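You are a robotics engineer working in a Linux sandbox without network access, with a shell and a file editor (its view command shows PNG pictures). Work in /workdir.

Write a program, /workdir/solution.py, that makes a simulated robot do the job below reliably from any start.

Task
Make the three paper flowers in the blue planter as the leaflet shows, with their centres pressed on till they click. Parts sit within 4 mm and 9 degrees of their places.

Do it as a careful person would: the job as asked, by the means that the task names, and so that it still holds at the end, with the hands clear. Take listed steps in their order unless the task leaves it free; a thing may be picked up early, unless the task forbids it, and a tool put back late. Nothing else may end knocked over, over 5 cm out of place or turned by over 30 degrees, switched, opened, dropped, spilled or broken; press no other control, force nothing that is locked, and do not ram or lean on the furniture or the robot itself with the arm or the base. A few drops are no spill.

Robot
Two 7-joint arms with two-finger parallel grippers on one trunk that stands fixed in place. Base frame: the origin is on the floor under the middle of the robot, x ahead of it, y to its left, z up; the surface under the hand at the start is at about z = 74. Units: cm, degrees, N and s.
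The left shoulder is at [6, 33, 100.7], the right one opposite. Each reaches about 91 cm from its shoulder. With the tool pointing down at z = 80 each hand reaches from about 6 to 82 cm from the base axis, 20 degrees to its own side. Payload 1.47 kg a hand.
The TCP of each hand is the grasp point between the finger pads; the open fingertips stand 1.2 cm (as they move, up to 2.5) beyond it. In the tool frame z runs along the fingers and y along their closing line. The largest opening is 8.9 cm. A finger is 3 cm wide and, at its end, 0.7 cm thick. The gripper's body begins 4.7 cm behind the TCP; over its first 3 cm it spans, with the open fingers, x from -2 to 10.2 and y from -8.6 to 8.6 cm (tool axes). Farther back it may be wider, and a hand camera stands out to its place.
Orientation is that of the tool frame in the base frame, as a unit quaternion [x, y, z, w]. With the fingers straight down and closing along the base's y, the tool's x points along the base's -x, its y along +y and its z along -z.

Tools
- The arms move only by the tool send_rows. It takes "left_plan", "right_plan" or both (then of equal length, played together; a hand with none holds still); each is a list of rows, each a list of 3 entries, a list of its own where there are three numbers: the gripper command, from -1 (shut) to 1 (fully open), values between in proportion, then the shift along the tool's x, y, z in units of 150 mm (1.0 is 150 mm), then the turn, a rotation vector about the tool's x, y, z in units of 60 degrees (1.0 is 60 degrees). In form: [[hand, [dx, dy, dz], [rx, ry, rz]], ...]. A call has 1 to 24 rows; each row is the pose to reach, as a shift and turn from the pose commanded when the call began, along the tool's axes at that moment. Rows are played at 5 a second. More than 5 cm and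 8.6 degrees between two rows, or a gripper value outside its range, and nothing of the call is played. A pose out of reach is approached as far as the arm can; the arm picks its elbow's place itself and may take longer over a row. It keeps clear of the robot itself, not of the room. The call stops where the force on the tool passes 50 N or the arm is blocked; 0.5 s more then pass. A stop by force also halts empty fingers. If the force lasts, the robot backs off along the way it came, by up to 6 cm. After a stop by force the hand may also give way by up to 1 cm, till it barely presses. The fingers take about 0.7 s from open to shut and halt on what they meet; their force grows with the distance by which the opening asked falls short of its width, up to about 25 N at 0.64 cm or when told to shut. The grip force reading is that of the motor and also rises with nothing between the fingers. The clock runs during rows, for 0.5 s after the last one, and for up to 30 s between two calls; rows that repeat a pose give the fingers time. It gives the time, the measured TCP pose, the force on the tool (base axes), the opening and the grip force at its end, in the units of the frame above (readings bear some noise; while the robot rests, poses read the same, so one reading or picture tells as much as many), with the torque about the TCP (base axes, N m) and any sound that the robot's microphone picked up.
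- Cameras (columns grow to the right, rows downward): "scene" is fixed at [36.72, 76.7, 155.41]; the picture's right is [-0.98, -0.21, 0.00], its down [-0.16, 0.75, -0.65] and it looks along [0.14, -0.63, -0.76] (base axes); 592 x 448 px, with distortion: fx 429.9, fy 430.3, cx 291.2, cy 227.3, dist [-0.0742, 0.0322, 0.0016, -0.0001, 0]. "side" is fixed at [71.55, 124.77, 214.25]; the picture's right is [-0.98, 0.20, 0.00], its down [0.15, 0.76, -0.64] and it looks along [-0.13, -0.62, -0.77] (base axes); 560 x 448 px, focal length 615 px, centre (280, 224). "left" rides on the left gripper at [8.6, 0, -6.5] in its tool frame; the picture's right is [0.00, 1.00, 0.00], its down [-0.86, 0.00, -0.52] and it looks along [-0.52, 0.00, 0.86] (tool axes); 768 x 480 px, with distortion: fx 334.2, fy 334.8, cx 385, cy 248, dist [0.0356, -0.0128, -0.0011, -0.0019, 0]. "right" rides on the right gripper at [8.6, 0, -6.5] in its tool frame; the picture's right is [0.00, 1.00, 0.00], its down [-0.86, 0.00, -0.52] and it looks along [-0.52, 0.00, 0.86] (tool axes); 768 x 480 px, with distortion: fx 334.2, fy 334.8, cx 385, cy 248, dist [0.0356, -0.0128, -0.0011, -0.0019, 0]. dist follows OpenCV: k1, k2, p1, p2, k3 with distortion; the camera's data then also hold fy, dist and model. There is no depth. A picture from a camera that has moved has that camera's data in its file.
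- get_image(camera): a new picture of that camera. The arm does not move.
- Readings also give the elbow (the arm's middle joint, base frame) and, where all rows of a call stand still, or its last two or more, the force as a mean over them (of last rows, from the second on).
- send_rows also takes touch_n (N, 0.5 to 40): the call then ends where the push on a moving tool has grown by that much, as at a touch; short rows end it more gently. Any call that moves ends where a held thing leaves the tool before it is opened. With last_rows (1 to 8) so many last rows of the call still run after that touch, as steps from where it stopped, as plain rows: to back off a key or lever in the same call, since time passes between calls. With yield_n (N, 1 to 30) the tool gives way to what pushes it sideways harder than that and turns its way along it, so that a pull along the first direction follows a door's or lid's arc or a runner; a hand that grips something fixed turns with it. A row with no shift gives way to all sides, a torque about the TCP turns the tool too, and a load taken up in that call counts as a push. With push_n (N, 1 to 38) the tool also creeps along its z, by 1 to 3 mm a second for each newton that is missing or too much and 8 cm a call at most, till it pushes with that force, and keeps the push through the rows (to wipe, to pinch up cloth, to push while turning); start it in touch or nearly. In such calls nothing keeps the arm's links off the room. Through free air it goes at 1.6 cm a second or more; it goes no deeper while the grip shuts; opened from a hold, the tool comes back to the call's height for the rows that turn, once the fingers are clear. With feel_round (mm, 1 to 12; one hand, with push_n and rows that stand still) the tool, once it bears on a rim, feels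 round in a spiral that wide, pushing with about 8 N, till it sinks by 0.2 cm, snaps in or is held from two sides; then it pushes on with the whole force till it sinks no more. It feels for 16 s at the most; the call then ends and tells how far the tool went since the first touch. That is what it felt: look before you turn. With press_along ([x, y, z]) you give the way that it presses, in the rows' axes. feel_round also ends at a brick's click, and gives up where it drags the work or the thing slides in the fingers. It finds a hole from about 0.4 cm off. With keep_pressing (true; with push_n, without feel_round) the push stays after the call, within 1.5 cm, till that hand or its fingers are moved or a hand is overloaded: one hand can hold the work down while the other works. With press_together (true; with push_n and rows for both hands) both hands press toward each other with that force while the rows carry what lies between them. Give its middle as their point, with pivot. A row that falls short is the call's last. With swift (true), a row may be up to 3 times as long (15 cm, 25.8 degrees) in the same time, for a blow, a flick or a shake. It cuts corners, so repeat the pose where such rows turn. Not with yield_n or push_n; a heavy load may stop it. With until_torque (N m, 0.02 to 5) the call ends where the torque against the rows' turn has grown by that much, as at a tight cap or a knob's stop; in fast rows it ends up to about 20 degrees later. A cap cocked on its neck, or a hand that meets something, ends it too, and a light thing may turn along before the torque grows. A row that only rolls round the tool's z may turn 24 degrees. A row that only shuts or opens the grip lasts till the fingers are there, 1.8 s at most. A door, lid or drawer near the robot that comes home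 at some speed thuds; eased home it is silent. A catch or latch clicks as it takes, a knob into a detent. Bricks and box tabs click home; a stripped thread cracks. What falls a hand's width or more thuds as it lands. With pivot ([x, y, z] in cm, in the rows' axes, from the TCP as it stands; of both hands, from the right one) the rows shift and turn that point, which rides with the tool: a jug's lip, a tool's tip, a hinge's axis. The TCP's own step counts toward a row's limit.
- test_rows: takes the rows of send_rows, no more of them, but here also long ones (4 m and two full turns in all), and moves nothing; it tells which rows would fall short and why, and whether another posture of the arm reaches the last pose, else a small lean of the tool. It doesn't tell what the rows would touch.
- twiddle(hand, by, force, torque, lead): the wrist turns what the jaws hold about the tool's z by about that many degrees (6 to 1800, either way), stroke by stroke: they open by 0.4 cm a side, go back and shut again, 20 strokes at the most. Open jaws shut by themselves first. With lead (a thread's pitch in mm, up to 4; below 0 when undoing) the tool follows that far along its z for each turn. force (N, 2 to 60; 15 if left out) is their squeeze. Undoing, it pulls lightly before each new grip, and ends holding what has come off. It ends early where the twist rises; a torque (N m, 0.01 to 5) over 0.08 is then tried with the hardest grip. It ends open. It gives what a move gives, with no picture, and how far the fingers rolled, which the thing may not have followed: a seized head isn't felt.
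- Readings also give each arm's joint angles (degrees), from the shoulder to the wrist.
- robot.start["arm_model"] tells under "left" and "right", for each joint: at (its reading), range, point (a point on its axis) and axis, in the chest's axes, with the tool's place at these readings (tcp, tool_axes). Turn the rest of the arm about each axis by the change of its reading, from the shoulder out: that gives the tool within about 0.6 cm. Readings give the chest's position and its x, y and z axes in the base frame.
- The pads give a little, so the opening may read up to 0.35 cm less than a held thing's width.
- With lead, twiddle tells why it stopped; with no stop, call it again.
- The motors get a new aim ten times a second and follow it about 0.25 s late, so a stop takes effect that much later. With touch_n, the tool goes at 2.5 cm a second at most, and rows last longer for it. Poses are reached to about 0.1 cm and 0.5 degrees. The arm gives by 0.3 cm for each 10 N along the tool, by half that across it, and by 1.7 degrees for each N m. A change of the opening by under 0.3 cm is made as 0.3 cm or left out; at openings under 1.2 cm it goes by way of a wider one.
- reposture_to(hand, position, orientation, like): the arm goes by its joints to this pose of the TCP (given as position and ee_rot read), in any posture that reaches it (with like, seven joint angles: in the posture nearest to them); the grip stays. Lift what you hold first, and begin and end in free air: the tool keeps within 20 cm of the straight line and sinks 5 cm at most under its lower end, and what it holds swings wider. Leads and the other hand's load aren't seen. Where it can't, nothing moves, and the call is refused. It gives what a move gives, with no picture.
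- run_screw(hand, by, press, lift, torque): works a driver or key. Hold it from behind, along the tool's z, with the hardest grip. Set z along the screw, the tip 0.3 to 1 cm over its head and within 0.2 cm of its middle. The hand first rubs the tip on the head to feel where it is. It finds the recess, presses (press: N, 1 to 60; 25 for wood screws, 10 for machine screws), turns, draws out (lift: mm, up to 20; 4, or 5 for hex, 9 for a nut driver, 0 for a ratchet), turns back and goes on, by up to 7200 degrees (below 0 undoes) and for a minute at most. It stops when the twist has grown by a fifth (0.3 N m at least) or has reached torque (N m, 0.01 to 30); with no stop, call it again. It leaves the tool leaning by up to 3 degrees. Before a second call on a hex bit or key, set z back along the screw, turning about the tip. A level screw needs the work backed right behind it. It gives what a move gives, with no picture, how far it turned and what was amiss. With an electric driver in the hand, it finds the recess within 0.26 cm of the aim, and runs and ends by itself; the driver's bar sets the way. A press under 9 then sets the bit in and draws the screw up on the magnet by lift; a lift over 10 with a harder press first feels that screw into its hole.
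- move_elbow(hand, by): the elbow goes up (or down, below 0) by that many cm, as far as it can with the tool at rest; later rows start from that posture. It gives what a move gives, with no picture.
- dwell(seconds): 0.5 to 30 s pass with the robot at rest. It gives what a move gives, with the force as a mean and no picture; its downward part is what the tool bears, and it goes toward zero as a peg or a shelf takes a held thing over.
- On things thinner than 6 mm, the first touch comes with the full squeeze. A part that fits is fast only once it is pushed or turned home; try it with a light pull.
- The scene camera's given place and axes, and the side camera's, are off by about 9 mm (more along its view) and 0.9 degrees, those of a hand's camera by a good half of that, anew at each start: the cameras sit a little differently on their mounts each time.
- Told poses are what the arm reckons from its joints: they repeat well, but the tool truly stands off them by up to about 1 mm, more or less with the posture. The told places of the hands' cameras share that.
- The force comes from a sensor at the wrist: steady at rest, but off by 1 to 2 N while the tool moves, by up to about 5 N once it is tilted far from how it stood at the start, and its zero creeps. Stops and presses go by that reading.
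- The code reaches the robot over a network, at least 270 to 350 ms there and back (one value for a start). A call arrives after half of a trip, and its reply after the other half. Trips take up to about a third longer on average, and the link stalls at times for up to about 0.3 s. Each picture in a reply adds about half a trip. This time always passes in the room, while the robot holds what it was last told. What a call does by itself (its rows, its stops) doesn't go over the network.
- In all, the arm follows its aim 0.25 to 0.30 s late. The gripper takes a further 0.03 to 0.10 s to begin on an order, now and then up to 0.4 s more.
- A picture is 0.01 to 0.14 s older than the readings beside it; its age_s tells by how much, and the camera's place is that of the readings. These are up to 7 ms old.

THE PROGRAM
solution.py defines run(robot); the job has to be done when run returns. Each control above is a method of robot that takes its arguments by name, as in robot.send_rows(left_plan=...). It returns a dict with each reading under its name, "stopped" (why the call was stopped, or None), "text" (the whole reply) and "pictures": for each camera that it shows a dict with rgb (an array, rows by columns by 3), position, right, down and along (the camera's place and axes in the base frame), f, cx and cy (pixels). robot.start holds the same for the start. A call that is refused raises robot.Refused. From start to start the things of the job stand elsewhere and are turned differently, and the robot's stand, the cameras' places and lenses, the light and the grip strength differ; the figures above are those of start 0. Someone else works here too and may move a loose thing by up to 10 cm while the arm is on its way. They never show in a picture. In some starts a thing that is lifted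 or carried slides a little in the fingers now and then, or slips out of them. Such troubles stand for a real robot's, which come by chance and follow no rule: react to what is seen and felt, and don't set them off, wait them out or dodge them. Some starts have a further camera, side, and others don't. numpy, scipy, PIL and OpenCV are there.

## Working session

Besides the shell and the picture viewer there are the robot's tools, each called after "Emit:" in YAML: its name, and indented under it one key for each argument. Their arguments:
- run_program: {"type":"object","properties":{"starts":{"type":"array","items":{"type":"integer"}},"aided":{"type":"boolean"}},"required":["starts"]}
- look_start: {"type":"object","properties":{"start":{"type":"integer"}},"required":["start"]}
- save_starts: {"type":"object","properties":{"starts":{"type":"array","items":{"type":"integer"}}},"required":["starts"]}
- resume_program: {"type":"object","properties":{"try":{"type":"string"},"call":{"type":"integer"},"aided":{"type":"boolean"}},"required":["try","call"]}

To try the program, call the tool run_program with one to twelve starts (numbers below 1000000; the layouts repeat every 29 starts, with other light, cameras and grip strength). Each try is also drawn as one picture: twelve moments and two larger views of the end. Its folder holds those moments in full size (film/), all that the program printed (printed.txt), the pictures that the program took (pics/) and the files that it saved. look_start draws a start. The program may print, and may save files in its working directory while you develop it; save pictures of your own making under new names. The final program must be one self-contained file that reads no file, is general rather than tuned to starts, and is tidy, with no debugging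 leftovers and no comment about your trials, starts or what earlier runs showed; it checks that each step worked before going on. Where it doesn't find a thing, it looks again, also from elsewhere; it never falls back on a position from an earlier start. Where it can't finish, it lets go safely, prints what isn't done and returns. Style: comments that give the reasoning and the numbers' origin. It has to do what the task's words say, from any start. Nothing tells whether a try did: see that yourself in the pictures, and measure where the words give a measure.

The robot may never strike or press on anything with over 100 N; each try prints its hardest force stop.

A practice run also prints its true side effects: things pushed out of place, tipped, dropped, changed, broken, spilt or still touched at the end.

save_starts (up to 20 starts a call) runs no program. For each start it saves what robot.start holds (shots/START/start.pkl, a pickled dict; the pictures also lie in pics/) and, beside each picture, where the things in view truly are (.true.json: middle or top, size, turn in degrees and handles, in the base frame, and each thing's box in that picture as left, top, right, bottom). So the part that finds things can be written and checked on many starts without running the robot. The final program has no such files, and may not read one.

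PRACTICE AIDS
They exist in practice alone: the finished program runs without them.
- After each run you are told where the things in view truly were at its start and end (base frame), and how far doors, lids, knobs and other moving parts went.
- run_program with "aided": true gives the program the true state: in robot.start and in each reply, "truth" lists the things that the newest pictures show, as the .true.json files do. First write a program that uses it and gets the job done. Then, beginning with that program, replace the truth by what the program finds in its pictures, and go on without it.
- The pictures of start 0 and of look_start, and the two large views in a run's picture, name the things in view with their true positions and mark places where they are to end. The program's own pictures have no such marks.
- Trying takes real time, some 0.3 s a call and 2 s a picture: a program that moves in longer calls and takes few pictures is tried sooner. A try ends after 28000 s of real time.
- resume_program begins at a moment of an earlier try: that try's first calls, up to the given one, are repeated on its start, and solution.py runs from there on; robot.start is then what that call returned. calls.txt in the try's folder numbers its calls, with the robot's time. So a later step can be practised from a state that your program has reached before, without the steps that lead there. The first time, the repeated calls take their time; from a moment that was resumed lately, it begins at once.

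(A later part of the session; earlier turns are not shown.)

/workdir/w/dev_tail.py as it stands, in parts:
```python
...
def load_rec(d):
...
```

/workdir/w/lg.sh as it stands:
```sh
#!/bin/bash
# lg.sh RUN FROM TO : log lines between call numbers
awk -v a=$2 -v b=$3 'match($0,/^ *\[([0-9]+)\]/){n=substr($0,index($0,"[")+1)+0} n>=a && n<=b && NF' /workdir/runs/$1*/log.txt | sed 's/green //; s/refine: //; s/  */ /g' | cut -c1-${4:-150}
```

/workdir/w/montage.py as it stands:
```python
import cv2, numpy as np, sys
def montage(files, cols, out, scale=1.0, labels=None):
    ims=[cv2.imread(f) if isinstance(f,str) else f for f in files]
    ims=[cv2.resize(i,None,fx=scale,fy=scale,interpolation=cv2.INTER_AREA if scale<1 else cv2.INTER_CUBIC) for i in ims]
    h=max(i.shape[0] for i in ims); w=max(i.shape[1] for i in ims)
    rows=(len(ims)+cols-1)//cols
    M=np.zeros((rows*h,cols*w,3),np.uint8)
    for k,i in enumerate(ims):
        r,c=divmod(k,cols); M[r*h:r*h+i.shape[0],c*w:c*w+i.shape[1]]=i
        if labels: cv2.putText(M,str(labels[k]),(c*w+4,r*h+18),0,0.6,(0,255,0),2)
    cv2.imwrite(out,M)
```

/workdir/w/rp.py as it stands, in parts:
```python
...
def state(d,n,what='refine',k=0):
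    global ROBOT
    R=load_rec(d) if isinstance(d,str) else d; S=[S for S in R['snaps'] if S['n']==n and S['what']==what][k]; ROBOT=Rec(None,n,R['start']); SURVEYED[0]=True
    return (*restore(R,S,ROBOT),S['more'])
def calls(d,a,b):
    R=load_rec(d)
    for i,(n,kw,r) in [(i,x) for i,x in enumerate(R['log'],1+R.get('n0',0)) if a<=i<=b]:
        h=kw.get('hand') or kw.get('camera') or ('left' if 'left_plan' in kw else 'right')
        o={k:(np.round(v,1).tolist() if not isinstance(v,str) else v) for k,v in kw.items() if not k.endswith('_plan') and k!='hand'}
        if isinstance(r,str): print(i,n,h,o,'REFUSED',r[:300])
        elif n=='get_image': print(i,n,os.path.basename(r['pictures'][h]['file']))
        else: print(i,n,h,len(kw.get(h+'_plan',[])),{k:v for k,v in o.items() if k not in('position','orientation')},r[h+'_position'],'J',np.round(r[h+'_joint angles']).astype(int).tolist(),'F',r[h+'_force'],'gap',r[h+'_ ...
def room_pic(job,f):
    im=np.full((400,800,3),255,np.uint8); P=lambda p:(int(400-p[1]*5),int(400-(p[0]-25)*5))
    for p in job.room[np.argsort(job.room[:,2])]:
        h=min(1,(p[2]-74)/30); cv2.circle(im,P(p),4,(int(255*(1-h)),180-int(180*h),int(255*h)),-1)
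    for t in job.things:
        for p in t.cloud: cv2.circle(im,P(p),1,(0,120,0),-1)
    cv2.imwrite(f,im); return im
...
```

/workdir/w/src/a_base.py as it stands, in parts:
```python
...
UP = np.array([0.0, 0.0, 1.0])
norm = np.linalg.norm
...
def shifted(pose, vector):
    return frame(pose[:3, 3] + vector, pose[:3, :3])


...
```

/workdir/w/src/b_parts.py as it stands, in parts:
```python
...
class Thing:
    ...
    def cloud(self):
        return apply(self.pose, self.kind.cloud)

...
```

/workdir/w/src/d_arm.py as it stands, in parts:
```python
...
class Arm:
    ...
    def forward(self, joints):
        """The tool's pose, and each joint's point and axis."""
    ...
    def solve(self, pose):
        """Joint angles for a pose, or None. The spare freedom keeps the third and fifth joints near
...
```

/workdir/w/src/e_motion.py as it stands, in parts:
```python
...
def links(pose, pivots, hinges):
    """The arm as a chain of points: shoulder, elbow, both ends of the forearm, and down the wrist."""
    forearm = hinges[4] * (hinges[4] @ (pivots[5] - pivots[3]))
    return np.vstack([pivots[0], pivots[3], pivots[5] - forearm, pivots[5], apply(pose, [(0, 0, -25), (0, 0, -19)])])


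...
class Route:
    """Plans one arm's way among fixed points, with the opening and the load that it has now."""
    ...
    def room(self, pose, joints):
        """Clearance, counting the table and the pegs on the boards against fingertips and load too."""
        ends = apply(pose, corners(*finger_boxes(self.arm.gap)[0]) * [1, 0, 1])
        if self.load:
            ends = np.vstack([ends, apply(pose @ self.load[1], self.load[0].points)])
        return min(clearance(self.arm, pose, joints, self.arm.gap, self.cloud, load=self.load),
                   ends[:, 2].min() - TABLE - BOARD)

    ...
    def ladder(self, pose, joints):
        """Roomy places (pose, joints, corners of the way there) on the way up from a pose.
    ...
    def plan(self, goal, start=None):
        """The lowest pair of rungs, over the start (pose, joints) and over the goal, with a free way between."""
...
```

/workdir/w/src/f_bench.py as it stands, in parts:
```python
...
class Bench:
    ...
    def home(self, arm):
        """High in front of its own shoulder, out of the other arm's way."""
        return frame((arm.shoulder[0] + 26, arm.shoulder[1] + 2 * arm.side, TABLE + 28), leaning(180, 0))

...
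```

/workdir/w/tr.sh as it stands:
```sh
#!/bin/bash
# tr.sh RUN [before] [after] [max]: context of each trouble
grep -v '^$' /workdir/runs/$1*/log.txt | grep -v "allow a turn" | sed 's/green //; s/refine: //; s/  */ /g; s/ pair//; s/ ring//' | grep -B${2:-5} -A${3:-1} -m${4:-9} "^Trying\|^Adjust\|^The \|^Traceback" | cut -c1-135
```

Emit:
run_program:
  starts: [0,4,6,7,8,9,10,11]
  aided: true

```text
start 0: the program ran to its end; ended at 830 s after 420 calls; force stops 0; side effects: none; picture: runs/029_start0/film.png
truly, at the start (base frame, cm): flower planter middle [56.9, 13.2, 76.3], turned -81.0 degrees; short stem middle [54.9, 33.5, 81.6], turned 90.0 degrees; leaf pair middle [50.1, -22.6, 75.4], turned -21.0 degrees; large petal ring middle [42.5, 37.4, 74.7], turned -169.0 degrees; small petal ring middle [62.4, -17.3, 75.4], turned -139.0 degrees; tall stem middle [76.1, 33.5, 83.6], turned 90.0 degrees; leaf pair middle [87.6, -16.7, 74.7], turned -79.0 degrees; large petal ring middle [76.1, 44.5, 75.5], turned 90.0 degrees; small petal ring middle [44.0, -10.2, 74.6], turned 27.0 degrees; short stem middle [65.5, 33.5, 81.6], turned 90.0 degrees; leaf pair middle [66.3, -33.4, 74.7], turned 154.0 degrees; large petal ring middle [57.7, 46.9, 75.5], turned -123.0 degrees; small petal ring middle [74.3, -12.4, 75.4], turned 33.0 degrees; flower centre middle [66.8, 7.4, 74.8], turned -154.0 degrees; flower centre middle [62.5, -6.5, 75.6], turned -31.0 degrees; flower centre middle [71.0, -5.6, 75.6], turned 36.0 degrees
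truly, at the end (base frame, cm): flower planter middle [56.9, 13.2, 76.3], turned -81.0 degrees; short stem middle [55.5, 21.9, 82.0], turned 85.0 degrees; leaf pair middle [55.5, 22.0, 81.2], turned -47.0 degrees; large petal ring middle [42.5, 37.4, 74.7], turned -169.0 degrees; small petal ring middle [62.4, -17.3, 75.4], turned -139.0 degrees; tall stem middle [56.8, 13.2, 84.0], turned 69.0 degrees; leaf pair middle [56.8, 13.2, 81.2], turned -45.0 degrees; large petal ring middle [76.1, 44.5, 75.5], turned 90.0 degrees; small petal ring middle [44.0, -10.2, 74.6], turned 27.0 degrees; short stem middle [58.2, 4.5, 82.0], turned 109.0 degrees; leaf pair middle [58.3, 4.5, 81.2], turned -45.0 degrees; large petal ring middle [57.7, 46.9, 75.5], turned -123.0 degrees; small petal ring middle [74.3, -12.4, 75.4], turned 33.0 degrees; flower centre middle [66.8, 7.4, 74.8], turned -154.0 degrees; flower centre middle [62.5, -6.5, 75.6], turned -31.0 degrees; flower centre middle [71.0, -5.6, 75.6], turned 36.0 degrees
s no longer where it was.
Trying again: the green leaf pair is no longer where it was.
Trying again: the green short stem is not where it was.
Trying again: no green leaf pair is in sight.
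Trying again: no green leaf pair is in sight.
Trying again: no green leaf pair is in sight.
Trying again: no green leaf pair is in sight.
Trying again: no green leaf pair is in sight.
cut short
calls 420 cpu 102

start 4: the program ran to its end; ended at 1632 s after 831 calls; force stops 0; side effects: none; picture: runs/029_start4/film.png
truly, at the start (base frame, cm): flower planter middle [54.7, 2.9, 76.3], turned -88.0 degrees; short stem middle [49.9, 23.5, 81.6], turned 90.0 degrees; leaf pair middle [54.6, -38.9, 74.9], turned 92.0 degrees; large petal ring middle [46.6, 32.4, 75.5], turned -135.0 degrees; small petal ring middle [58.0, -25.1, 75.5], turned 3.0 degrees; tall stem middle [71.1, 23.5, 83.6], turned 90.0 degrees; leaf pair middle [64.9, -33.9, 75.5], turned 172.0 degrees; large petal ring middle [71.1, 34.5, 75.5], turned 90.0 degrees; small petal ring middle [40.0, -28.3, 74.6], turned -65.0 degrees; short stem middle [60.5, 23.5, 81.6], turned 90.0 degrees; leaf pair middle [86.4, -29.2, 74.7], turned 130.0 degrees; large petal ring middle [60.5, 34.5, 75.5], turned 90.0 degrees; small petal ring middle [67.5, -24.4, 75.4], turned -97.0 degrees; flower centre middle [62.7, -0.8, 74.8], turned 100.0 degrees; flower centre middle [61.3, -9.9, 74.8], turned -143.0 degrees; flower centre middle [67.0, 14.0, 74.8], turned 134.0 degrees
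truly, at the end (base frame, cm): flower planter middle [54.7, 2.9, 76.3], turned -88.0 degrees; short stem middle [54.5, 11.7, 82.0], turned 77.0 degrees; leaf pair middle [54.5, 11.7, 81.2], turned -53.0 degrees; large petal ring middle [54.4, 11.8, 86.4], turned 137.0 degrees; small petal ring middle [54.4, 11.8, 87.5], turned -28.0 degrees; tall stem middle [54.8, 2.9, 84.0], turned 63.0 degrees; leaf pair middle [55.1, -5.8, 81.2], turned -52.0 degrees; large petal ring middle [54.8, 2.9, 90.4], turned 42.0 degrees; small petal ring middle [54.8, 2.9, 91.5], turned -28.0 degrees; short stem middle [55.0, -5.9, 82.0], turned 102.0 degrees; leaf pair middle [54.7, 2.9, 81.2], turned 128.0 degrees; large petal ring middle [55.0, -5.8, 86.4], turned 5.0 degrees; small petal ring middle [55.0, -5.9, 87.5], turned -88.0 degrees; flower centre middle [64.2, -8.3, 74.8], turned 104.0 degrees; flower centre middle [36.4, 0.9, 74.8], turned -40.0 degrees; flower centre middle [67.0, 14.0, 74.8], turned 134.0 degrees
Aside yellow centre [61.2  -9.97 74.96]
Aside yellow centre [62.63 -0.76 74.95]
Trying again: the yellow centre is no longer where it was.
Aside yellow centre [62.66 -0.72 74.74]
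Trying again: the yellow centre is no longer where it was.
Trying again: the left arm was stopped: stopped (left hand): the held thing
The yellow centre slipped from the fingers.
cut short
calls 830 cpu 218

start 6: the program ran to its end; ended at 1410 s after 738 calls; force stops 0; side effects: none; picture: runs/029_start6/film.png
truly, at the start (base frame, cm): flower planter middle [61.3, 13.0, 76.3], turned -87.0 degrees; short stem middle [53.5, 32.9, 81.6], turned 92.0 degrees; leaf pair middle [58.9, -30.0, 74.7], turned -88.0 degrees; large petal ring middle [48.1, 40.9, 75.3], turned -55.0 degrees; small petal ring middle [68.4, -17.9, 75.4], turned -94.0 degrees; tall stem middle [74.6, 33.7, 83.6], turned 92.0 degrees; leaf pair middle [67.2, -31.6, 74.7], turned -127.0 degrees; large petal ring middle [73.7, 41.6, 75.6], turned 163.0 degrees; small petal ring middle [52.5, -13.6, 75.4], turned -78.0 degrees; short stem middle [64.0, 33.3, 81.6], turned 92.0 degrees; leaf pair middle [89.3, -22.8, 74.7], turned 93.0 degrees; large petal ring middle [60.1, 41.3, 75.5], turned 172.0 degrees; small petal ring middle [75.9, -20.7, 75.5], turned -2.0 degrees; flower centre middle [59.6, -7.0, 75.6], turned -30.0 degrees; flower centre middle [46.8, -4.7, 74.8], turned 2.0 degrees; flower centre middle [74.5, 1.9, 74.8], turned -23.0 degrees
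truly, at the end (base frame, cm): flower planter middle [61.3, 13.0, 76.3], turned -87.0 degrees; short stem middle [60.8, 21.8, 82.0], turned 86.0 degrees; leaf pair middle [60.9, 21.8, 81.2], turned -52.0 degrees; large petal ring middle [60.9, 21.8, 86.4], turned 3.0 degrees; small petal ring middle [60.9, 21.9, 87.5], turned -87.0 degrees; tall stem middle [61.3, 13.0, 84.0], turned 66.0 degrees; leaf pair middle [61.9, 4.2, 81.2], turned -50.0 degrees; large petal ring middle [61.3, 13.1, 90.4], turned 138.0 degrees; small petal ring middle [61.3, 13.1, 91.5], turned -27.0 degrees; short stem middle [61.8, 4.2, 82.0], turned 122.0 degrees; leaf pair middle [61.3, 13.0, 81.2], turned 129.0 degrees; large petal ring middle [61.8, 4.3, 86.4], turned 138.0 degrees; small petal ring middle [61.9, 4.2, 87.5], turned -28.0 degrees; flower centre middle [61.8, 4.2, 88.9], turned 67.0 degrees; flower centre middle [60.8, 21.8, 88.9], turned 95.0 degrees; flower centre middle [61.3, 13.0, 92.9], turned -64.0 degrees
Done: the three flowers are made.
calls 737 cpu 128

start 7: the program ran to its end; ended at 1827 s after 961 calls; force stops 0; side effects: none; picture: runs/029_start7/film.png
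truly, at the start (base frame, cm): flower planter middle [57.3, 13.0, 76.3], turned -92.0 degrees; short stem middle [54.9, 33.5, 81.6], turned 90.0 degrees; leaf pair middle [48.8, -28.8, 74.8], turned -125.0 degrees; large petal ring middle [50.6, 45.6, 75.5], turned -23.0 degrees; small petal ring middle [59.6, -14.9, 75.4], turned 170.0 degrees; tall stem middle [76.1, 33.5, 83.6], turned 90.0 degrees; leaf pair middle [60.9, -32.0, 74.7], turned 148.0 degrees; large petal ring middle [76.1, 44.5, 75.5], turned 90.0 degrees; small petal ring middle [39.4, -13.6, 74.6], turned -173.0 degrees; short stem middle [65.5, 33.5, 81.6], turned 90.0 degrees; leaf pair middle [72.0, -32.8, 74.7], turned -174.0 degrees; large petal ring middle [65.5, 44.5, 75.5], turned 90.0 degrees; small petal ring middle [80.0, -12.8, 75.4], turned -65.0 degrees; flower centre middle [65.4, 9.8, 74.8], turned -130.0 degrees; flower centre middle [65.2, 0.2, 74.8], turned -14.0 degrees; flower centre middle [72.5, 12.0, 74.8], turned -171.0 degrees
truly, at the end (base frame, cm): flower planter middle [57.3, 13.0, 76.3], turned -92.0 degrees; short stem middle [56.9, 4.2, 82.0], turned 22.0 degrees; leaf pair middle [56.9, 4.3, 81.2], turned -56.0 degrees; large petal ring middle [57.0, 4.2, 86.4], turned -90.0 degrees; small petal ring middle [56.9, 4.2, 87.5], turned -152.0 degrees; tall stem middle [57.3, 13.0, 84.0], turned 81.0 degrees; leaf pair middle [57.6, 21.8, 81.2], turned 123.0 degrees; large petal ring middle [57.3, 12.9, 90.4], turned 88.0 degrees; small petal ring middle [57.3, 13.0, 91.5], turned -92.0 degrees; short stem middle [57.6, 21.8, 82.0], turned 21.0 degrees; leaf pair middle [57.3, 12.9, 81.2], turned 124.0 degrees; large petal ring middle [57.7, 21.8, 86.4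], turned 45.0 degrees; small petal ring middle [57.6, 21.8, 87.5], turned 87.0 degrees; flower centre middle [57.6, 21.8, 88.9], turned -96.0 degrees; flower centre middle [56.9, 4.2, 88.9], turned -22.0 degrees; flower centre middle [57.3, 13.0, 92.9], turned -88.0 degrees
Adjusting green leaf pair [ -0.08   0.15 -10.68]
Trying again: the green leaf pair is no longer where it was.
Trying again: the left arm was stopped: stopped (left hand): the held thing
The pink large ring slipped from the fingers.
Trying again: no free way for the right arm.
Done: the three flowers are made.
calls 958 cpu 185

start 8: the program ran to its end; ended at 1306 s after 727 calls; force stops 0; side effects: none; picture: runs/029_start8/film.png
truly, at the start (base frame, cm): flower planter middle [58.9, -3.6, 76.3], turned -88.0 degrees; short stem middle [54.9, 18.5, 81.6], turned 90.0 degrees; leaf pair middle [51.0, -49.2, 74.7], turned -97.0 degrees; large petal ring middle [54.9, 29.5, 75.5], turned 90.0 degrees; small petal ring middle [61.2, -26.2, 75.4], turned 66.0 degrees; tall stem middle [76.1, 18.5, 83.6], turned 90.0 degrees; leaf pair middle [71.8, -37.4, 75.5], turned 174.0 degrees; large petal ring middle [76.1, 29.5, 75.5], turned 90.0 degrees; small petal ring middle [43.7, -24.9, 74.6], turned 45.0 degrees; short stem middle [65.5, 18.5, 81.6], turned 90.0 degrees; leaf pair middle [67.6, -48.3, 74.7], turned 39.0 degrees; large petal ring middle [65.5, 29.5, 75.5], turned 90.0 degrees; small petal ring middle [79.8, -31.2, 75.4], turned -23.0 degrees; flower centre middle [62.3, -18.8, 75.6], turned 96.0 degrees; flower centre middle [67.5, -7.1, 74.8], turned 134.0 degrees; flower centre middle [69.1, -12.8, 74.8], turned -29.0 degrees
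truly, at the end (base frame, cm): flower planter middle [53.4, -4.2, 76.3], turned -83.0 degrees; short stem middle [52.3, 4.6, 82.0], turned 66.0 degrees; leaf pair middle [52.3, 4.5, 81.2], turned -48.0 degrees; large petal ring middle [52.2, 4.6, 86.4], turned 52.0 degrees; small petal ring middle [52.2, 4.6, 87.5], turned -23.0 degrees; tall stem middle [53.4, -4.2, 84.0], turned 64.0 degrees; leaf pair middle [53.4, -4.2, 81.2], turned 133.0 degrees; large petal ring middle [53.4, -4.2, 90.4], turned 52.0 degrees; small petal ring middle [53.4, -4.2, 91.5], turned 98.0 degrees; short stem middle [54.4, -12.9, 82.0], turned 47.0 degrees; leaf pair middle [54.3, -12.9, 81.2], turned 133.0 degrees; large petal ring middle [54.4, -12.9, 86.4], turned 7.0 degrees; small petal ring middle [54.4, -12.9, 87.5], turned -23.0 degrees; flower centre middle [54.4, -12.9, 88.9], turned 103.0 degrees; flower centre middle [52.3, 4.6, 88.9], turned -130.0 degrees; flower centre middle [53.4, -4.2, 92.9], turned -49.0 degrees
Aside yellow centre [67.48 -7.04 74.88]
The planter has been moved.
Trying again: the dark hole is not where it was.
Done: the three flowers are made.
calls 727 cpu 116

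start 9: the program ran to its end; ended at 1226 s after 663 calls; force stops 0; side effects: none; picture: runs/029_start9/film.png
truly, at the start (base frame, cm): flower planter middle [49.9, 8.4, 76.3], turned -67.0 degrees; short stem middle [49.9, 28.5, 81.6], turned 90.0 degrees; leaf pair middle [42.2, -38.3, 74.7], turned -37.0 degrees; large petal ring middle [46.2, 36.5, 75.5], turned 54.0 degrees; small petal ring middle [60.5, -20.5, 75.4], turned 90.0 degrees; tall stem middle [71.1, 28.5, 83.6], turned 90.0 degrees; leaf pair middle [52.8, -37.8, 74.7], turned -87.0 degrees; large petal ring middle [70.5, 34.9, 75.5], turned 172.0 degrees; small petal ring middle [46.5, -21.1, 75.4], turned -108.0 degrees; short stem middle [60.5, 28.5, 81.6], turned 90.0 degrees; leaf pair middle [66.1, -39.1, 74.7], turned 12.0 degrees; large petal ring middle [60.5, 39.5, 75.5], turned 90.0 degrees; small petal ring middle [73.4, -25.2, 75.4], turned 65.0 degrees; flower centre middle [61.3, -11.9, 75.6], turned -65.0 degrees; flower centre middle [63.0, -0.3, 74.8], turned 22.0 degrees; flower centre middle [70.8, -8.4, 75.6], turned 87.0 degrees
truly, at the end (base frame, cm): flower planter middle [49.9, 8.4, 76.3], turned -67.0 degrees; short stem middle [46.4, 16.5, 82.0], turned 83.0 degrees; leaf pair middle [46.5, 16.5, 81.2], turned -32.0 degrees; large petal ring middle [46.4, 16.5, 86.4], turned -22.0 degrees; small petal ring middle [46.4, 16.5, 87.5], turned 53.0 degrees; tall stem middle [49.9, 8.4, 84.0], turned 44.0 degrees; leaf pair middle [53.3, 0.3, 81.2], turned -31.0 degrees; large petal ring middle [49.9, 8.4, 90.4], turned -157.0 degrees; small petal ring middle [49.9, 8.4, 91.5], turned -127.0 degrees; short stem middle [53.3, 0.3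, 82.0], turned 67.0 degrees; leaf pair middle [49.9, 8.4, 81.2], turned 148.0 degrees; large petal ring middle [53.3, 0.3, 86.4], turned -18.0 degrees; small petal ring middle [53.3, 0.3, 87.5], turned 173.0 degrees; flower centre middle [46.4, 16.5, 88.9], turned -145.0 degrees; flower centre middle [53.3, 0.3, 88.9], turned 12.0 degrees; flower centre middle [49.9, 8.4, 92.9], turned 82.0 degrees
Trying again: the green leaf pair is no longer where it was.
Done: the three flowers are made.
calls 663 cpu 108

start 10: the program ran to its end; ended at 503 s after 268 calls; force stops 0; side effects: flowers leaves0 is still touched; picture: runs/029_start10/film.png
truly, at the start (base frame, cm): flower planter middle [50.5, 6.8, 76.3], turned -99.0 degrees; short stem middle [49.9, 28.5, 81.6], turned 90.0 degrees; leaf pair middle [84.0, -28.7, 74.7], turned 12.0 degrees; large petal ring middle [37.1, 32.0, 74.7], turned -157.0 degrees; small petal ring middle [56.5, -19.4, 75.4], turned -11.0 degrees; tall stem middle [71.1, 28.5, 83.6], turned 90.0 degrees; leaf pair middle [59.1, -29.0, 75.5], turned 126.0 degrees; large petal ring middle [71.1, 39.5, 75.5], turned 90.0 degrees; small petal ring middle [39.2, -18.7, 74.6], turned -40.0 degrees; short stem middle [60.5, 28.5, 81.6], turned 90.0 degrees; leaf pair middle [49.0, -37.3, 74.7], turned -155.0 degrees; large petal ring middle [60.5, 39.5, 75.5], turned 90.0 degrees; small petal ring middle [70.2, -14.5, 75.4], turned 31.0 degrees; flower centre middle [58.8, 0.0, 74.8], turned 125.0 degrees; flower centre middle [58.5, -8.5, 75.6], turned 134.0 degrees; flower centre middle [72.1, 6.0, 74.8], turned -172.0 degrees
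truly, at the end (base frame, cm): flower planter middle [50.5, 6.8, 76.3], turned -99.0 degrees; short stem middle [49.2, -1.8, 82.0], turned 52.0 degrees; leaf pair middle [84.0, -28.7, 77.7], turned 6.0 degrees; large petal ring middle [37.1, 32.0, 74.7], turned -157.0 degrees; small petal ring middle [56.5, -19.4, 75.4], turned -11.0 degrees; tall stem middle [50.5, 6.9, 84.0], turned 72.0 degrees; leaf pair middle [51.8, 15.6, 81.2], turned 116.0 degrees; large petal ring middle [71.1, 39.5, 75.5], turned 90.0 degrees; small petal ring middle [39.2, -18.7, 74.6], turned -40.0 degrees; short stem middle [51.8, 15.5, 82.0], turned 124.0 degrees; leaf pair middle [49.3, -1.8, 81.2], turned -63.0 degrees; large petal ring middle [60.5, 39.5, 75.5], turned 90.0 degrees; small petal ring middle [70.2, -14.5, 75.4], turned 31.0 degrees; flower centre middle [58.8, 0.0, 74.8], turned 125.0 degrees; flower centre middle [58.5, -8.5, 75.6], turned 134.0 degrees; flower centre middle [72.1, 6.0, 74.8], turned -172.0 degrees
the right arm.
Trying again: no way home for the right arm.
Trying again: no way home for the right arm.
Trying again: no way home for the right arm.
Trying again: no way home for the right arm.
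Cannot stand back fully: no way home for the right arm.
Cannot stand back fully: no way home for the right arm.
Not done: the first end flower lacks its pink large ring; the first end flo
calls 268 cpu 178

start 11: the program ran to its end; ended at 1590 s after 819 calls; force stops 0; side effects: none; picture: runs/029_start11/film.png
truly, at the start (base frame, cm): flower planter middle [60.6, -7.0, 76.3], turned -94.0 degrees; short stem middle [54.9, 13.5, 81.6], turned 90.0 degrees; leaf pair middle [63.1, -53.8, 74.7], turned -109.0 degrees; large petal ring middle [41.8, 18.7, 74.7], turned 50.0 degrees; small petal ring middle [65.5, -32.2, 75.4], turned -53.0 degrees; tall stem middle [76.1, 13.5, 83.6], turned 90.0 degrees; leaf pair middle [53.4, -47.9, 75.1], turned 36.0 degrees; large petal ring middle [76.0, 21.2, 75.5], turned 163.0 degrees; small petal ring middle [56.0, -32.9, 75.4], turned -172.0 degrees; short stem middle [65.5, 13.5, 81.6], turned 90.0 degrees; leaf pair middle [77.6, -46.1, 75.5], turned 72.0 degrees; large petal ring middle [61.2, 23.8, 75.5], turned -161.0 degrees; small petal ring middle [77.8, -36.8, 75.4], turned -62.0 degrees; flower centre middle [60.4, -23.1, 75.6], turned -122.0 degrees; flower centre middle [52.2, -13.0, 74.8], turned -152.0 degrees; flower centre middle [77.3, -20.3, 74.8], turned -40.0 degrees
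truly, at the end (base frame, cm): flower planter middle [60.6, -7.0, 76.3], turned -94.0 degrees; short stem middle [59.9, -15.8, 82.0], turned 95.0 degrees; leaf pair middle [61.2, 1.8, 81.2], turned -61.0 degrees; large petal ring middle [59.9, -15.7, 86.4], turned -4.0 degrees; small petal ring middle [59.9, -15.8, 87.5], turned -34.0 degrees; tall stem middle [60.5, -7.0, 84.0], turned 70.0 degrees; leaf pair middle [59.8, -15.8, 81.2], turned -57.0 degrees; large petal ring middle [60.5, -7.0, 90.4], turned 130.0 degrees; small petal ring middle [60.5, -7.1, 91.5], turned -153.0 degrees; short stem middle [61.2, 1.8, 82.0], turned 96.0 degrees; leaf pair middle [60.5, -7.0, 81.2], turned 122.0 degrees; large petal ring middle [61.2, 1.8, 86.4], turned -140.0 degrees; small petal ring middle [61.2, 1.8, 87.5], turned 26.0 degrees; flower centre middle [61.2, 1.8, 89.0], turned 113.0 degrees; flower centre middle [59.9, -15.8, 89.0], turned -115.0 degrees; flower centre middle [39.7, 0.8, 74.8], turned 55.0 degrees
Trying again: the right arm was stopped: stopped (right hand): the held thi
The white small ring slipped from the fingers.
Trying again: the right arm was stopped: stopped in row 9 (right hand): the
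The yellow centre slipped from the fingers.
cut short
calls 818 cpu 191
```

```bash
cd /workdir/w; python score.py 029; echo == 0; ./tr.sh 029_start0 6 3 4; echo == 10; ./tr.sh 029_start10 7 1 2
```

```text
029_start0 fail  leaf 0.11/1 large 30.57/9 small 23.29/12 flower 16.25 | calls 420 F 3 retry 8 slip 0 leant 0 adj 0 pecks 7 lay 2
029_start10 fail  leaf 43.99/70 large 30.76/13 small 24.56/28 flower 21.61 | calls 268 F 2 retry 36 slip 0 leant 0 adj 1 pecks 7 lay 0
029_start11 fail  leaf 0.19/2 large 0.12/1 small 0.14/1 flower 21.54 | calls 818 F 4 retry 2 slip 2 leant 0 adj 0 pecks 18 lay 7
029_start4 fail  leaf 0.13/1 large 0.11/5 small 0.11/0 flower 18.41 | calls 830 F 4 retry 3 slip 1 leant 0 adj 0 pecks 31 lay 8
029_start6 DONE  leaf 0.14/2 large 0.10/0 small 0.14/1 flower 0.04 | calls 737 F 3 retry 0 slip 0 leant 0 adj 0 pecks 16 lay 2
029_start7 DONE  leaf 0.13/1 large 0.10/2 small 0.09/1 flower 0.09 | calls 958 F 3 retry 3 slip 1 leant 0 adj 1 pecks 21 lay 5
029_start8 DONE  leaf 0.18/1 large 0.14/0 small 0.14/1 flower 0.08 | calls 727 F 4 retry 1 slip 0 leant 0 adj 0 pecks 22 lay 1
029_start9 DONE  leaf 0.04/1 large 0.06/4 small 0.06/0 flower 0.06 | calls 663 F 6 retry 1 slip 0 leant 0 adj 0 pecks 16 lay 0
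== 0
[249] choose: leaf [ 66. -33.] cost 5.8 right (150, -38) True
[255] 2v short stem [58.3 4.34 75.31] y16 t0 mf 0.01 | err [ 0.09 -0.13 0.11] yaw 0 tilt 0
[255] find_way_in: entry [58.29 4.41 88.8 ] less hole [ 0.12 -0. ] axis [-0. 0. 1.]
[261] 2v leaf [ 66.29 -33.49 73.95] y154 t1 mf 0.00 | err [-0.02 -0.08 -0.05] yaw -0 tilt 0
[261] choose: leaf [ 66. -33.] cost 5.6 right (150, -38) True
[263] 1v FAILED leaf [ 66.29 -33.49 73.95] y154 t1 mf 0.92 | err [ 1.78 7.22 -0.05] yaw -1 tilt 0
Trying again: the leaf is no longer where it was.
[263] choose: leaf [ 66. -33.] cost 6.3 right (120, -38) True
[268] 2v short stem [58.2 4.37 75.23] y13 t0 mf 0.01 | err [ 0.05 -0.11 0.03] yaw 0 tilt 0
[268] find_way_in: entry [58.29 4.42 88.8 ] less hole [0.12 0.01] axis [0.01 0. 1. ]
[273] 2v FAILED leaf [ 66.29 -33.49 73.95] y154 t1 mf 0.79 | err [ 1.78 7.22 -0.05] yaw -1 tilt 0
[273] make_out: False leaf [ 66.29 -33.49 73.95] y154 t1 mf 0.79 | err [ 1.78 7.22 -0.05] yaw -1 tilt 0
[273] 2v leaf [ 64.47 -40.71 73.92] y155 t3 mf 0.00 | err [-0.02 0.02 -0.08] yaw -0 tilt 0
[273] make_out: True leaf [ 64.47 -40.71 73.92] y155 t3 mf 0.00 | err [-0.02 0.02 -0.08] yaw -0 tilt 0
Trying again: the leaf is no longer where it was.
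[273] choose: leaf [ 64. -41.] cost 6.0 right (150, -38) True
[278] 2v short stem [58.27 4.32 75.27] y15 t0 mf 0.00 | err [ 0.08 -0.14 0.07] yaw 0 tilt 0
[278] find_way_in: entry [58.3 4.41 88.8 ] less hole [ 0.12 -0.01] axis [0. 0.01 1. ]
--
[385] inspect: leaf errors [-0.08 0.04 0.79] clock 774.6 cpu 97
[385] choose: pink large [43. 37.] cost 3.0 right (285, -38) True
[389] 2v FAILED short stem [55.52 21.81 75.2 ] y-2 t0 mf 1.00 | err [ 0.02 -0.09 0. ] yaw 0 tilt 0
[420] 7v blue planter [56.85 13.13 73.85] y-81 t0 mf 0.03 | err [-0.05 -0.08 -0.1 ] yaw -0 tilt 0
[420] 7v blue planter [56.85 13.12 73.86] y-81 t0 mf 0.03 | err [-0.04 -0.09 -0.09] yaw -0 tilt 0
[420] follow_planter: False pale blue planter [56.85 13.11 74. ] y-81 t0 mf 1.00 | err [-0.05 -0.09 0.05] yaw -0 tilt 0
Trying again: the short stem is not where it was.
Trying again: no leaf is in sight.
Trying again: no leaf is in sight.
Trying again: no leaf is in sight.
Trying again: no leaf is in sight.
== 10
[216] 1v leaf [51.81 15.68 89.61] y116 t1 mf 0.00 | err [0.01 0.18 0.01] yaw 0 tilt 0
[216] check_hold: waist [-1.29 0.01 2.45] lean -37.9 roll 0.0 gap 1.75
[220] slide: gone 3.19/8.35 F [ 0.3 -0.6 1.4]
[224] slide: gone 4.19/8.35 F [ 0. -0.5 -0.2]
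[230] 2v leaf [51.83 15.78 80.34] y100 t1 mf 0.00 | err [ 0.03 0.19 -0.16] yaw 0 tilt 0
[230] 2v leaf [51.85 15.79 80.38] y100 t1 mf 0.00 | err [ 0.04 0.19 -0.12] yaw 0 tilt 0
[230] inspect: leaf errors [ -0.11 0.28 -16.01] clock 437.2 cpu 50
Adjusting leaf [ -0.11 0.28 -16.01]
[235] 2v leaf [51.86 15.79 80.37] y101 t1 mf 0.00 | err [ 0.04 0.2 -0.13] yaw 1 tilt 0
--
[254] choose: leaf [ 84. -29.] cost 9.9 right (165, -38) False
[260] 2v leaf [ 84.08 -28.74 73.88] y12 t0 mf 0.00 | err [ 0.08 -0.04 -0.12] yaw -0 tilt 0
[260] choose: leaf [ 84. -29.] cost 9.9 right (165, -38) False
[262] 1v leaf [ 84.05 -28.78 73.89] y12 t0 mf 0.00 | err [ 0.05 -0.07 -0.11] yaw -0 tilt 0
[266] take: gap 1.68 above plan -0.00 F [ 0. -0.7 1.4]
[268] 1v leaf [ 84.09 -28.75 76.91] y5 t0 mf 0.00 | err [ 0.09 -0.06 -0.09] yaw -1 tilt 1
[268] check_hold: waist [-1.02 0.04 2.27] lean -37.8 roll -0.0 gap 1.68
Trying again: no way home for the right arm.
Trying again: no way home for the right arm.
```

```bash
cd /workdir/w; cat > d1.py <<'E'
exec(open('rp.py').read())
R=load_rec('029_start10'); calls('029_start10',260,268)
job,t,v,m=state(R,268,'refine'); arm=job.arms[0]
route=Route(arm,job.cloud(arm,parked=False))
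print('room',route.room(arm.pose,arm.joints), arm.solve(arm.pose))
L=route.ladder(arm.pose,arm.joints); print([(r[0][:3,3].round(1),r[1].round()) for r in L])
h=job.home(arm); H=route.ladder(h,arm.solve(h)); print(len(H))
for up in (3,6,9): print(up,arm.solve(shifted(arm.pose,UP*up)))
room_pic(job,'a.png')
E
python d1.py; ./tr.sh 029_start11 3 0 >/dev/null; ./lg.sh 029_start11 640 820 120 | grep -v "1v\|2v\|find_way" | tail -42
```

```text
260 get_image 300_right.png
261 send_rows right 3 {} [83.41, -28.54, 80.17] J [3, 54, 1, 76, -43, 17, 56] F [-0.4, -0.4, 0.2] gap 2.47  
262 get_image 302_right.png
263 send_rows right 1 {} [83.42, -28.69, 79.67] J [3, 55, 0, 76, -44, 16, 57] F [-0.3, -0.4, 0.2] gap 2.47  
264 send_rows right 4 {'touch_n': 3.0} [83.48, -28.55, 78.33] J [3, 57, 0, 75, -44, 16, 56] F [-0.2, -0.5, 0.1] gap 2.47  
265 send_rows right 13 {'touch_n': 2.0} [83.44, -28.53, 77.12] J [4, 58, -2, 74, -44, 15, 58] F [-0.3, -0.4, 0.3] gap 2.47  
266 send_rows right 2 {} [83.45, -28.56, 77.08] J [4, 58, -1, 74, -44, 15, 58] F [0.0, -0.7, 1.4] gap 1.68  
267 send_rows right 5 {} [83.41, -28.55, 80.13] J [2, 55, 2, 76, -44, 17, 57] F [-0.2, -0.3, 0.3] gap 1.68  
268 get_image 309_right.png
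room 2.0923440264283757 [  6.18  54.62  -4.2   76.79 -34.08  15.06  50.58]
[(array([ 83.5, -28.6,  92.1]), array([  6.,  43.,  -2.,  77., -25.,  26.,  39.])), (array([ 83.5, -28.6,  95.1]), array([  6.,  41.,  -2.,  76., -23.,  29.,  37.])), (array([ 83.5, -28.6,  98.1]), array([  7.,  39.,  -2.,  74., -21.,  32.,  35.])), (array([ 83.5, -28.6, 101.1]), array([  7.,  38.,  -2.,  71., -19.,  36.,  33.])), (array([ 83.5, -28.6, 104.1]), array([  7.,  38.,  -1.,  67., -18.,  41.,  31.])), (array([ 83.5, -28.6, 107.1]), array([  7.,  38.,  -1.,  62., -17.,  45.,  29.]))]
10
3 [  6.06  51.24  -3.48  77.82 -31.75  17.33  47.67]
6 [  6.33  48.12  -3.38  78.36 -28.73  19.7   44.48]
9 [  6.21  45.4   -2.7   78.1  -26.66  22.58  41.87]
[696] make_out: False yellow centre [37.33 0.41 75.77] y60 t90 mf 0.02 | err [-1.78 -0.49 0.97] yaw 0 tilt 157
[696] make_out: True yellow centre [39.82 0.54 75.52] y-9 t180 mf 0.07 | err [ 0.02 0.04 -0.08] yaw 0 tilt 157
[696] lay_down: done
[696] choose: yellow centre [40. 1.] cost 41.6 left (120, 32) False
[702] make_out: True yellow centre [39.7 0.75 75.53] y-21 t180 mf 0.07 | err [-0.1 0.25 -0.07] yaw 0 tilt 157
[702] choose: yellow centre [40. 1.] cost 41.6 left (135, 32) False
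[709] take: gap 2.2 above plan -0.07 F [ 0. -0.1 -0.5]
[711] check_hold: waist [ 0.01 -0.01 2.32] lean -147.0 roll -0.0 gap 2.04
[721] make_out: False yellow centre [37.28 -0.39 75.38] y122 t89 mf 0.02 | err [-1.63 -0.88 0.59] yaw 0 tilt 180
[721] make_out: True yellow centre [39.57 1.1 75.68] y-0 t180 mf 0.00 | err [-0.03 0.2 0.08] yaw 0 tilt 180
[721] lay_down: done
[721] choose: yellow centre [40. 1.] cost 41.4 left (135, 32) False
[726] make_out: True yellow centre [39.55 1.08 75.71] y3 t180 mf 0.01 | err [-0.05 0.18 0.11] yaw 0 tilt 180
[726] choose: yellow centre [40. 1.] cost 41.4 left (135, 32) False
[733] take: gap 2.08 above plan 0.04 F [ 0.2 -0.2 -0.3]
[735] check_hold: waist [ 0.54 -0.05 2.46] lean -147.8 roll -0.0 gap 2.08
[745] make_out: True yellow centre [39.64 0.25 75.67] y127 t180 mf 0.00 | err [0.04 0.15 0.07] yaw 0 tilt 180
[745] lay_down: done
[745] choose: yellow centre [40. 0.] cost 41.4 left (135, 32) False
[750] make_out: True yellow centre [39.65 0.23 75.73] y135 t180 mf 0.00 | err [0.05 0.13 0.13] yaw 0 tilt 180
[750] choose: yellow centre [40. 0.] cost 41.4 left (135, 32) False
[757] take: gap 1.96 above plan 0.03 F [ 0. -0.1 -0.4]
[759] check_hold: waist [ 0.44 -0.04 2.45] lean -147.9 roll 0.0 gap 1.96
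[769] make_out: True yellow centre [39.35 0.89 75.63] y-77 t180 mf 0.00 | err [0.05 0.19 0.03] yaw 0 tilt 180
[769] lay_down: done
[769] choose: yellow centre [39. 1.] cost 41.5 left (135, 32) False
[774] make_out: True yellow centre [39.34 0.86 75.71] y-80 t180 mf 0.00 | err [0.04 0.16 0.11] yaw 0 tilt 180
[774] choose: yellow centre [39. 1.] cost 41.4 left (135, 32) False
[781] take: gap 1.96 above plan 0.02 F [ 0. -0.2 -0.4]
[783] check_hold: waist [ 0.48 -0.03 2.42] lean -147.4 roll 0.0 gap 1.96
[793] make_out: True yellow centre [39.44 0.6 75.63] y-101 t180 mf 0.00 | err [0.04 0.2 0.03] yaw 0 tilt 180
[793] lay_down: done
[793] choose: yellow centre [39. 1.] cost 41.5 left (135, 32) False
[798] make_out: True yellow centre [39.43 0.61 75.69] y-99 t180 mf 0.00 | err [0.03 0.21 0.09] yaw 0 tilt 180
[798] choose: yellow centre [39. 1.] cost 41.4 left (135, 32) False
[805] take: gap 1.96 above plan 0.01 F [ 0.2 -0.3 0. ]
[807] check_hold: waist [ 0.43 -0.03 2.51] lean -147.9 roll 0.0 gap 1.96
[817] make_out: False yellow centre [37.33 -0.43 75.61] y-60 t90 mf 0.02 | err [-1.68 -0.83 0.81] yaw 0 tilt 157
[817] make_out: True yellow centre [39.77 1.06 75.55] y3 t180 mf 0.08 | err [ 0.07 0.26 -0.05] yaw 0 tilt 157
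[817] lay_down: done
cut short
calls 818 cpu 191
```

```bash
cd /workdir/w; cat >> d1.py <<'E'
for a in (L[0],L[-1]):
  for part in np.linspace(0,1,9):
    j=a[1]+(H[0][1]-a[1])*part; p=arm.forward(j)[0]
    ch=links(*arm.forward(j)); d=[min(norm(route.cloud-c,axis=1)) for c in list(ch)+[p[:3,3]]]
    k=np.argmin(d); c=(list(ch)+[p[:3,3]])[k]
    print(round(part,2),p[:3,3].round(),round(route.room(p,j),1),k,route.cloud[np.argmin(norm(route.cloud-c,axis=1))].round())
print(route.plan(h) is None, norm(job.arms[1].pose-job.home(job.arms[1])))
E
python d1.py | tail -19; grep -c "no way home" ../runs/029_start10/log.txt; grep REFUSED ../runs/029_start10/log.txt | head -5
```

```text
0.0 [ 84. -29.  92.] 2.9 6 [ 83. -36.  92.]
0.12 [ 79. -31.  96.] 1.7 6 [ 83. -36.  97.]
0.25 [ 74. -34. 100.] 2.0 6 [ 80. -39. 100.]
0.38 [ 67. -35. 103.] 5.3 6 [ 79. -42. 102.]
0.5 [ 60. -36. 104.] 15.4 6 [ 79. -42. 104.]
0.62 [ 53. -37. 105.] 15.2 6 [ 53. -57. 104.]
0.75 [ 46. -37. 105.] 14.8 6 [ 46. -57. 104.]
0.88 [ 39. -36. 104.] 15.0 6 [ 38. -57. 104.]
1.0 [ 32. -35. 102.] 15.1 6 [ 34. -57. 102.]
0.0 [ 84. -29. 107.] 3.3 6 [ 88. -36. 107.]
0.12 [ 78. -31. 109.] 3.1 6 [ 82. -38. 110.]
0.25 [ 73. -33. 110.] 2.9 6 [ 80. -39. 110.]
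0.38 [ 66. -34. 111.] 6.6 6 [ 79. -42. 112.]
0.5 [ 59. -35. 111.] 16.3 6 [ 79. -42. 110.]
0.62 [ 52. -36. 110.] 15.6 6 [ 53. -57. 110.]
0.75 [ 45. -36. 108.] 15.1 6 [ 46. -57. 107.]
0.88 [ 38. -36. 105.] 15.2 6 [ 38. -57. 104.]
1.0 [ 32. -35. 102.] 15.1 6 [ 34. -57. 102.]
True 0.06665393037081548
38
```

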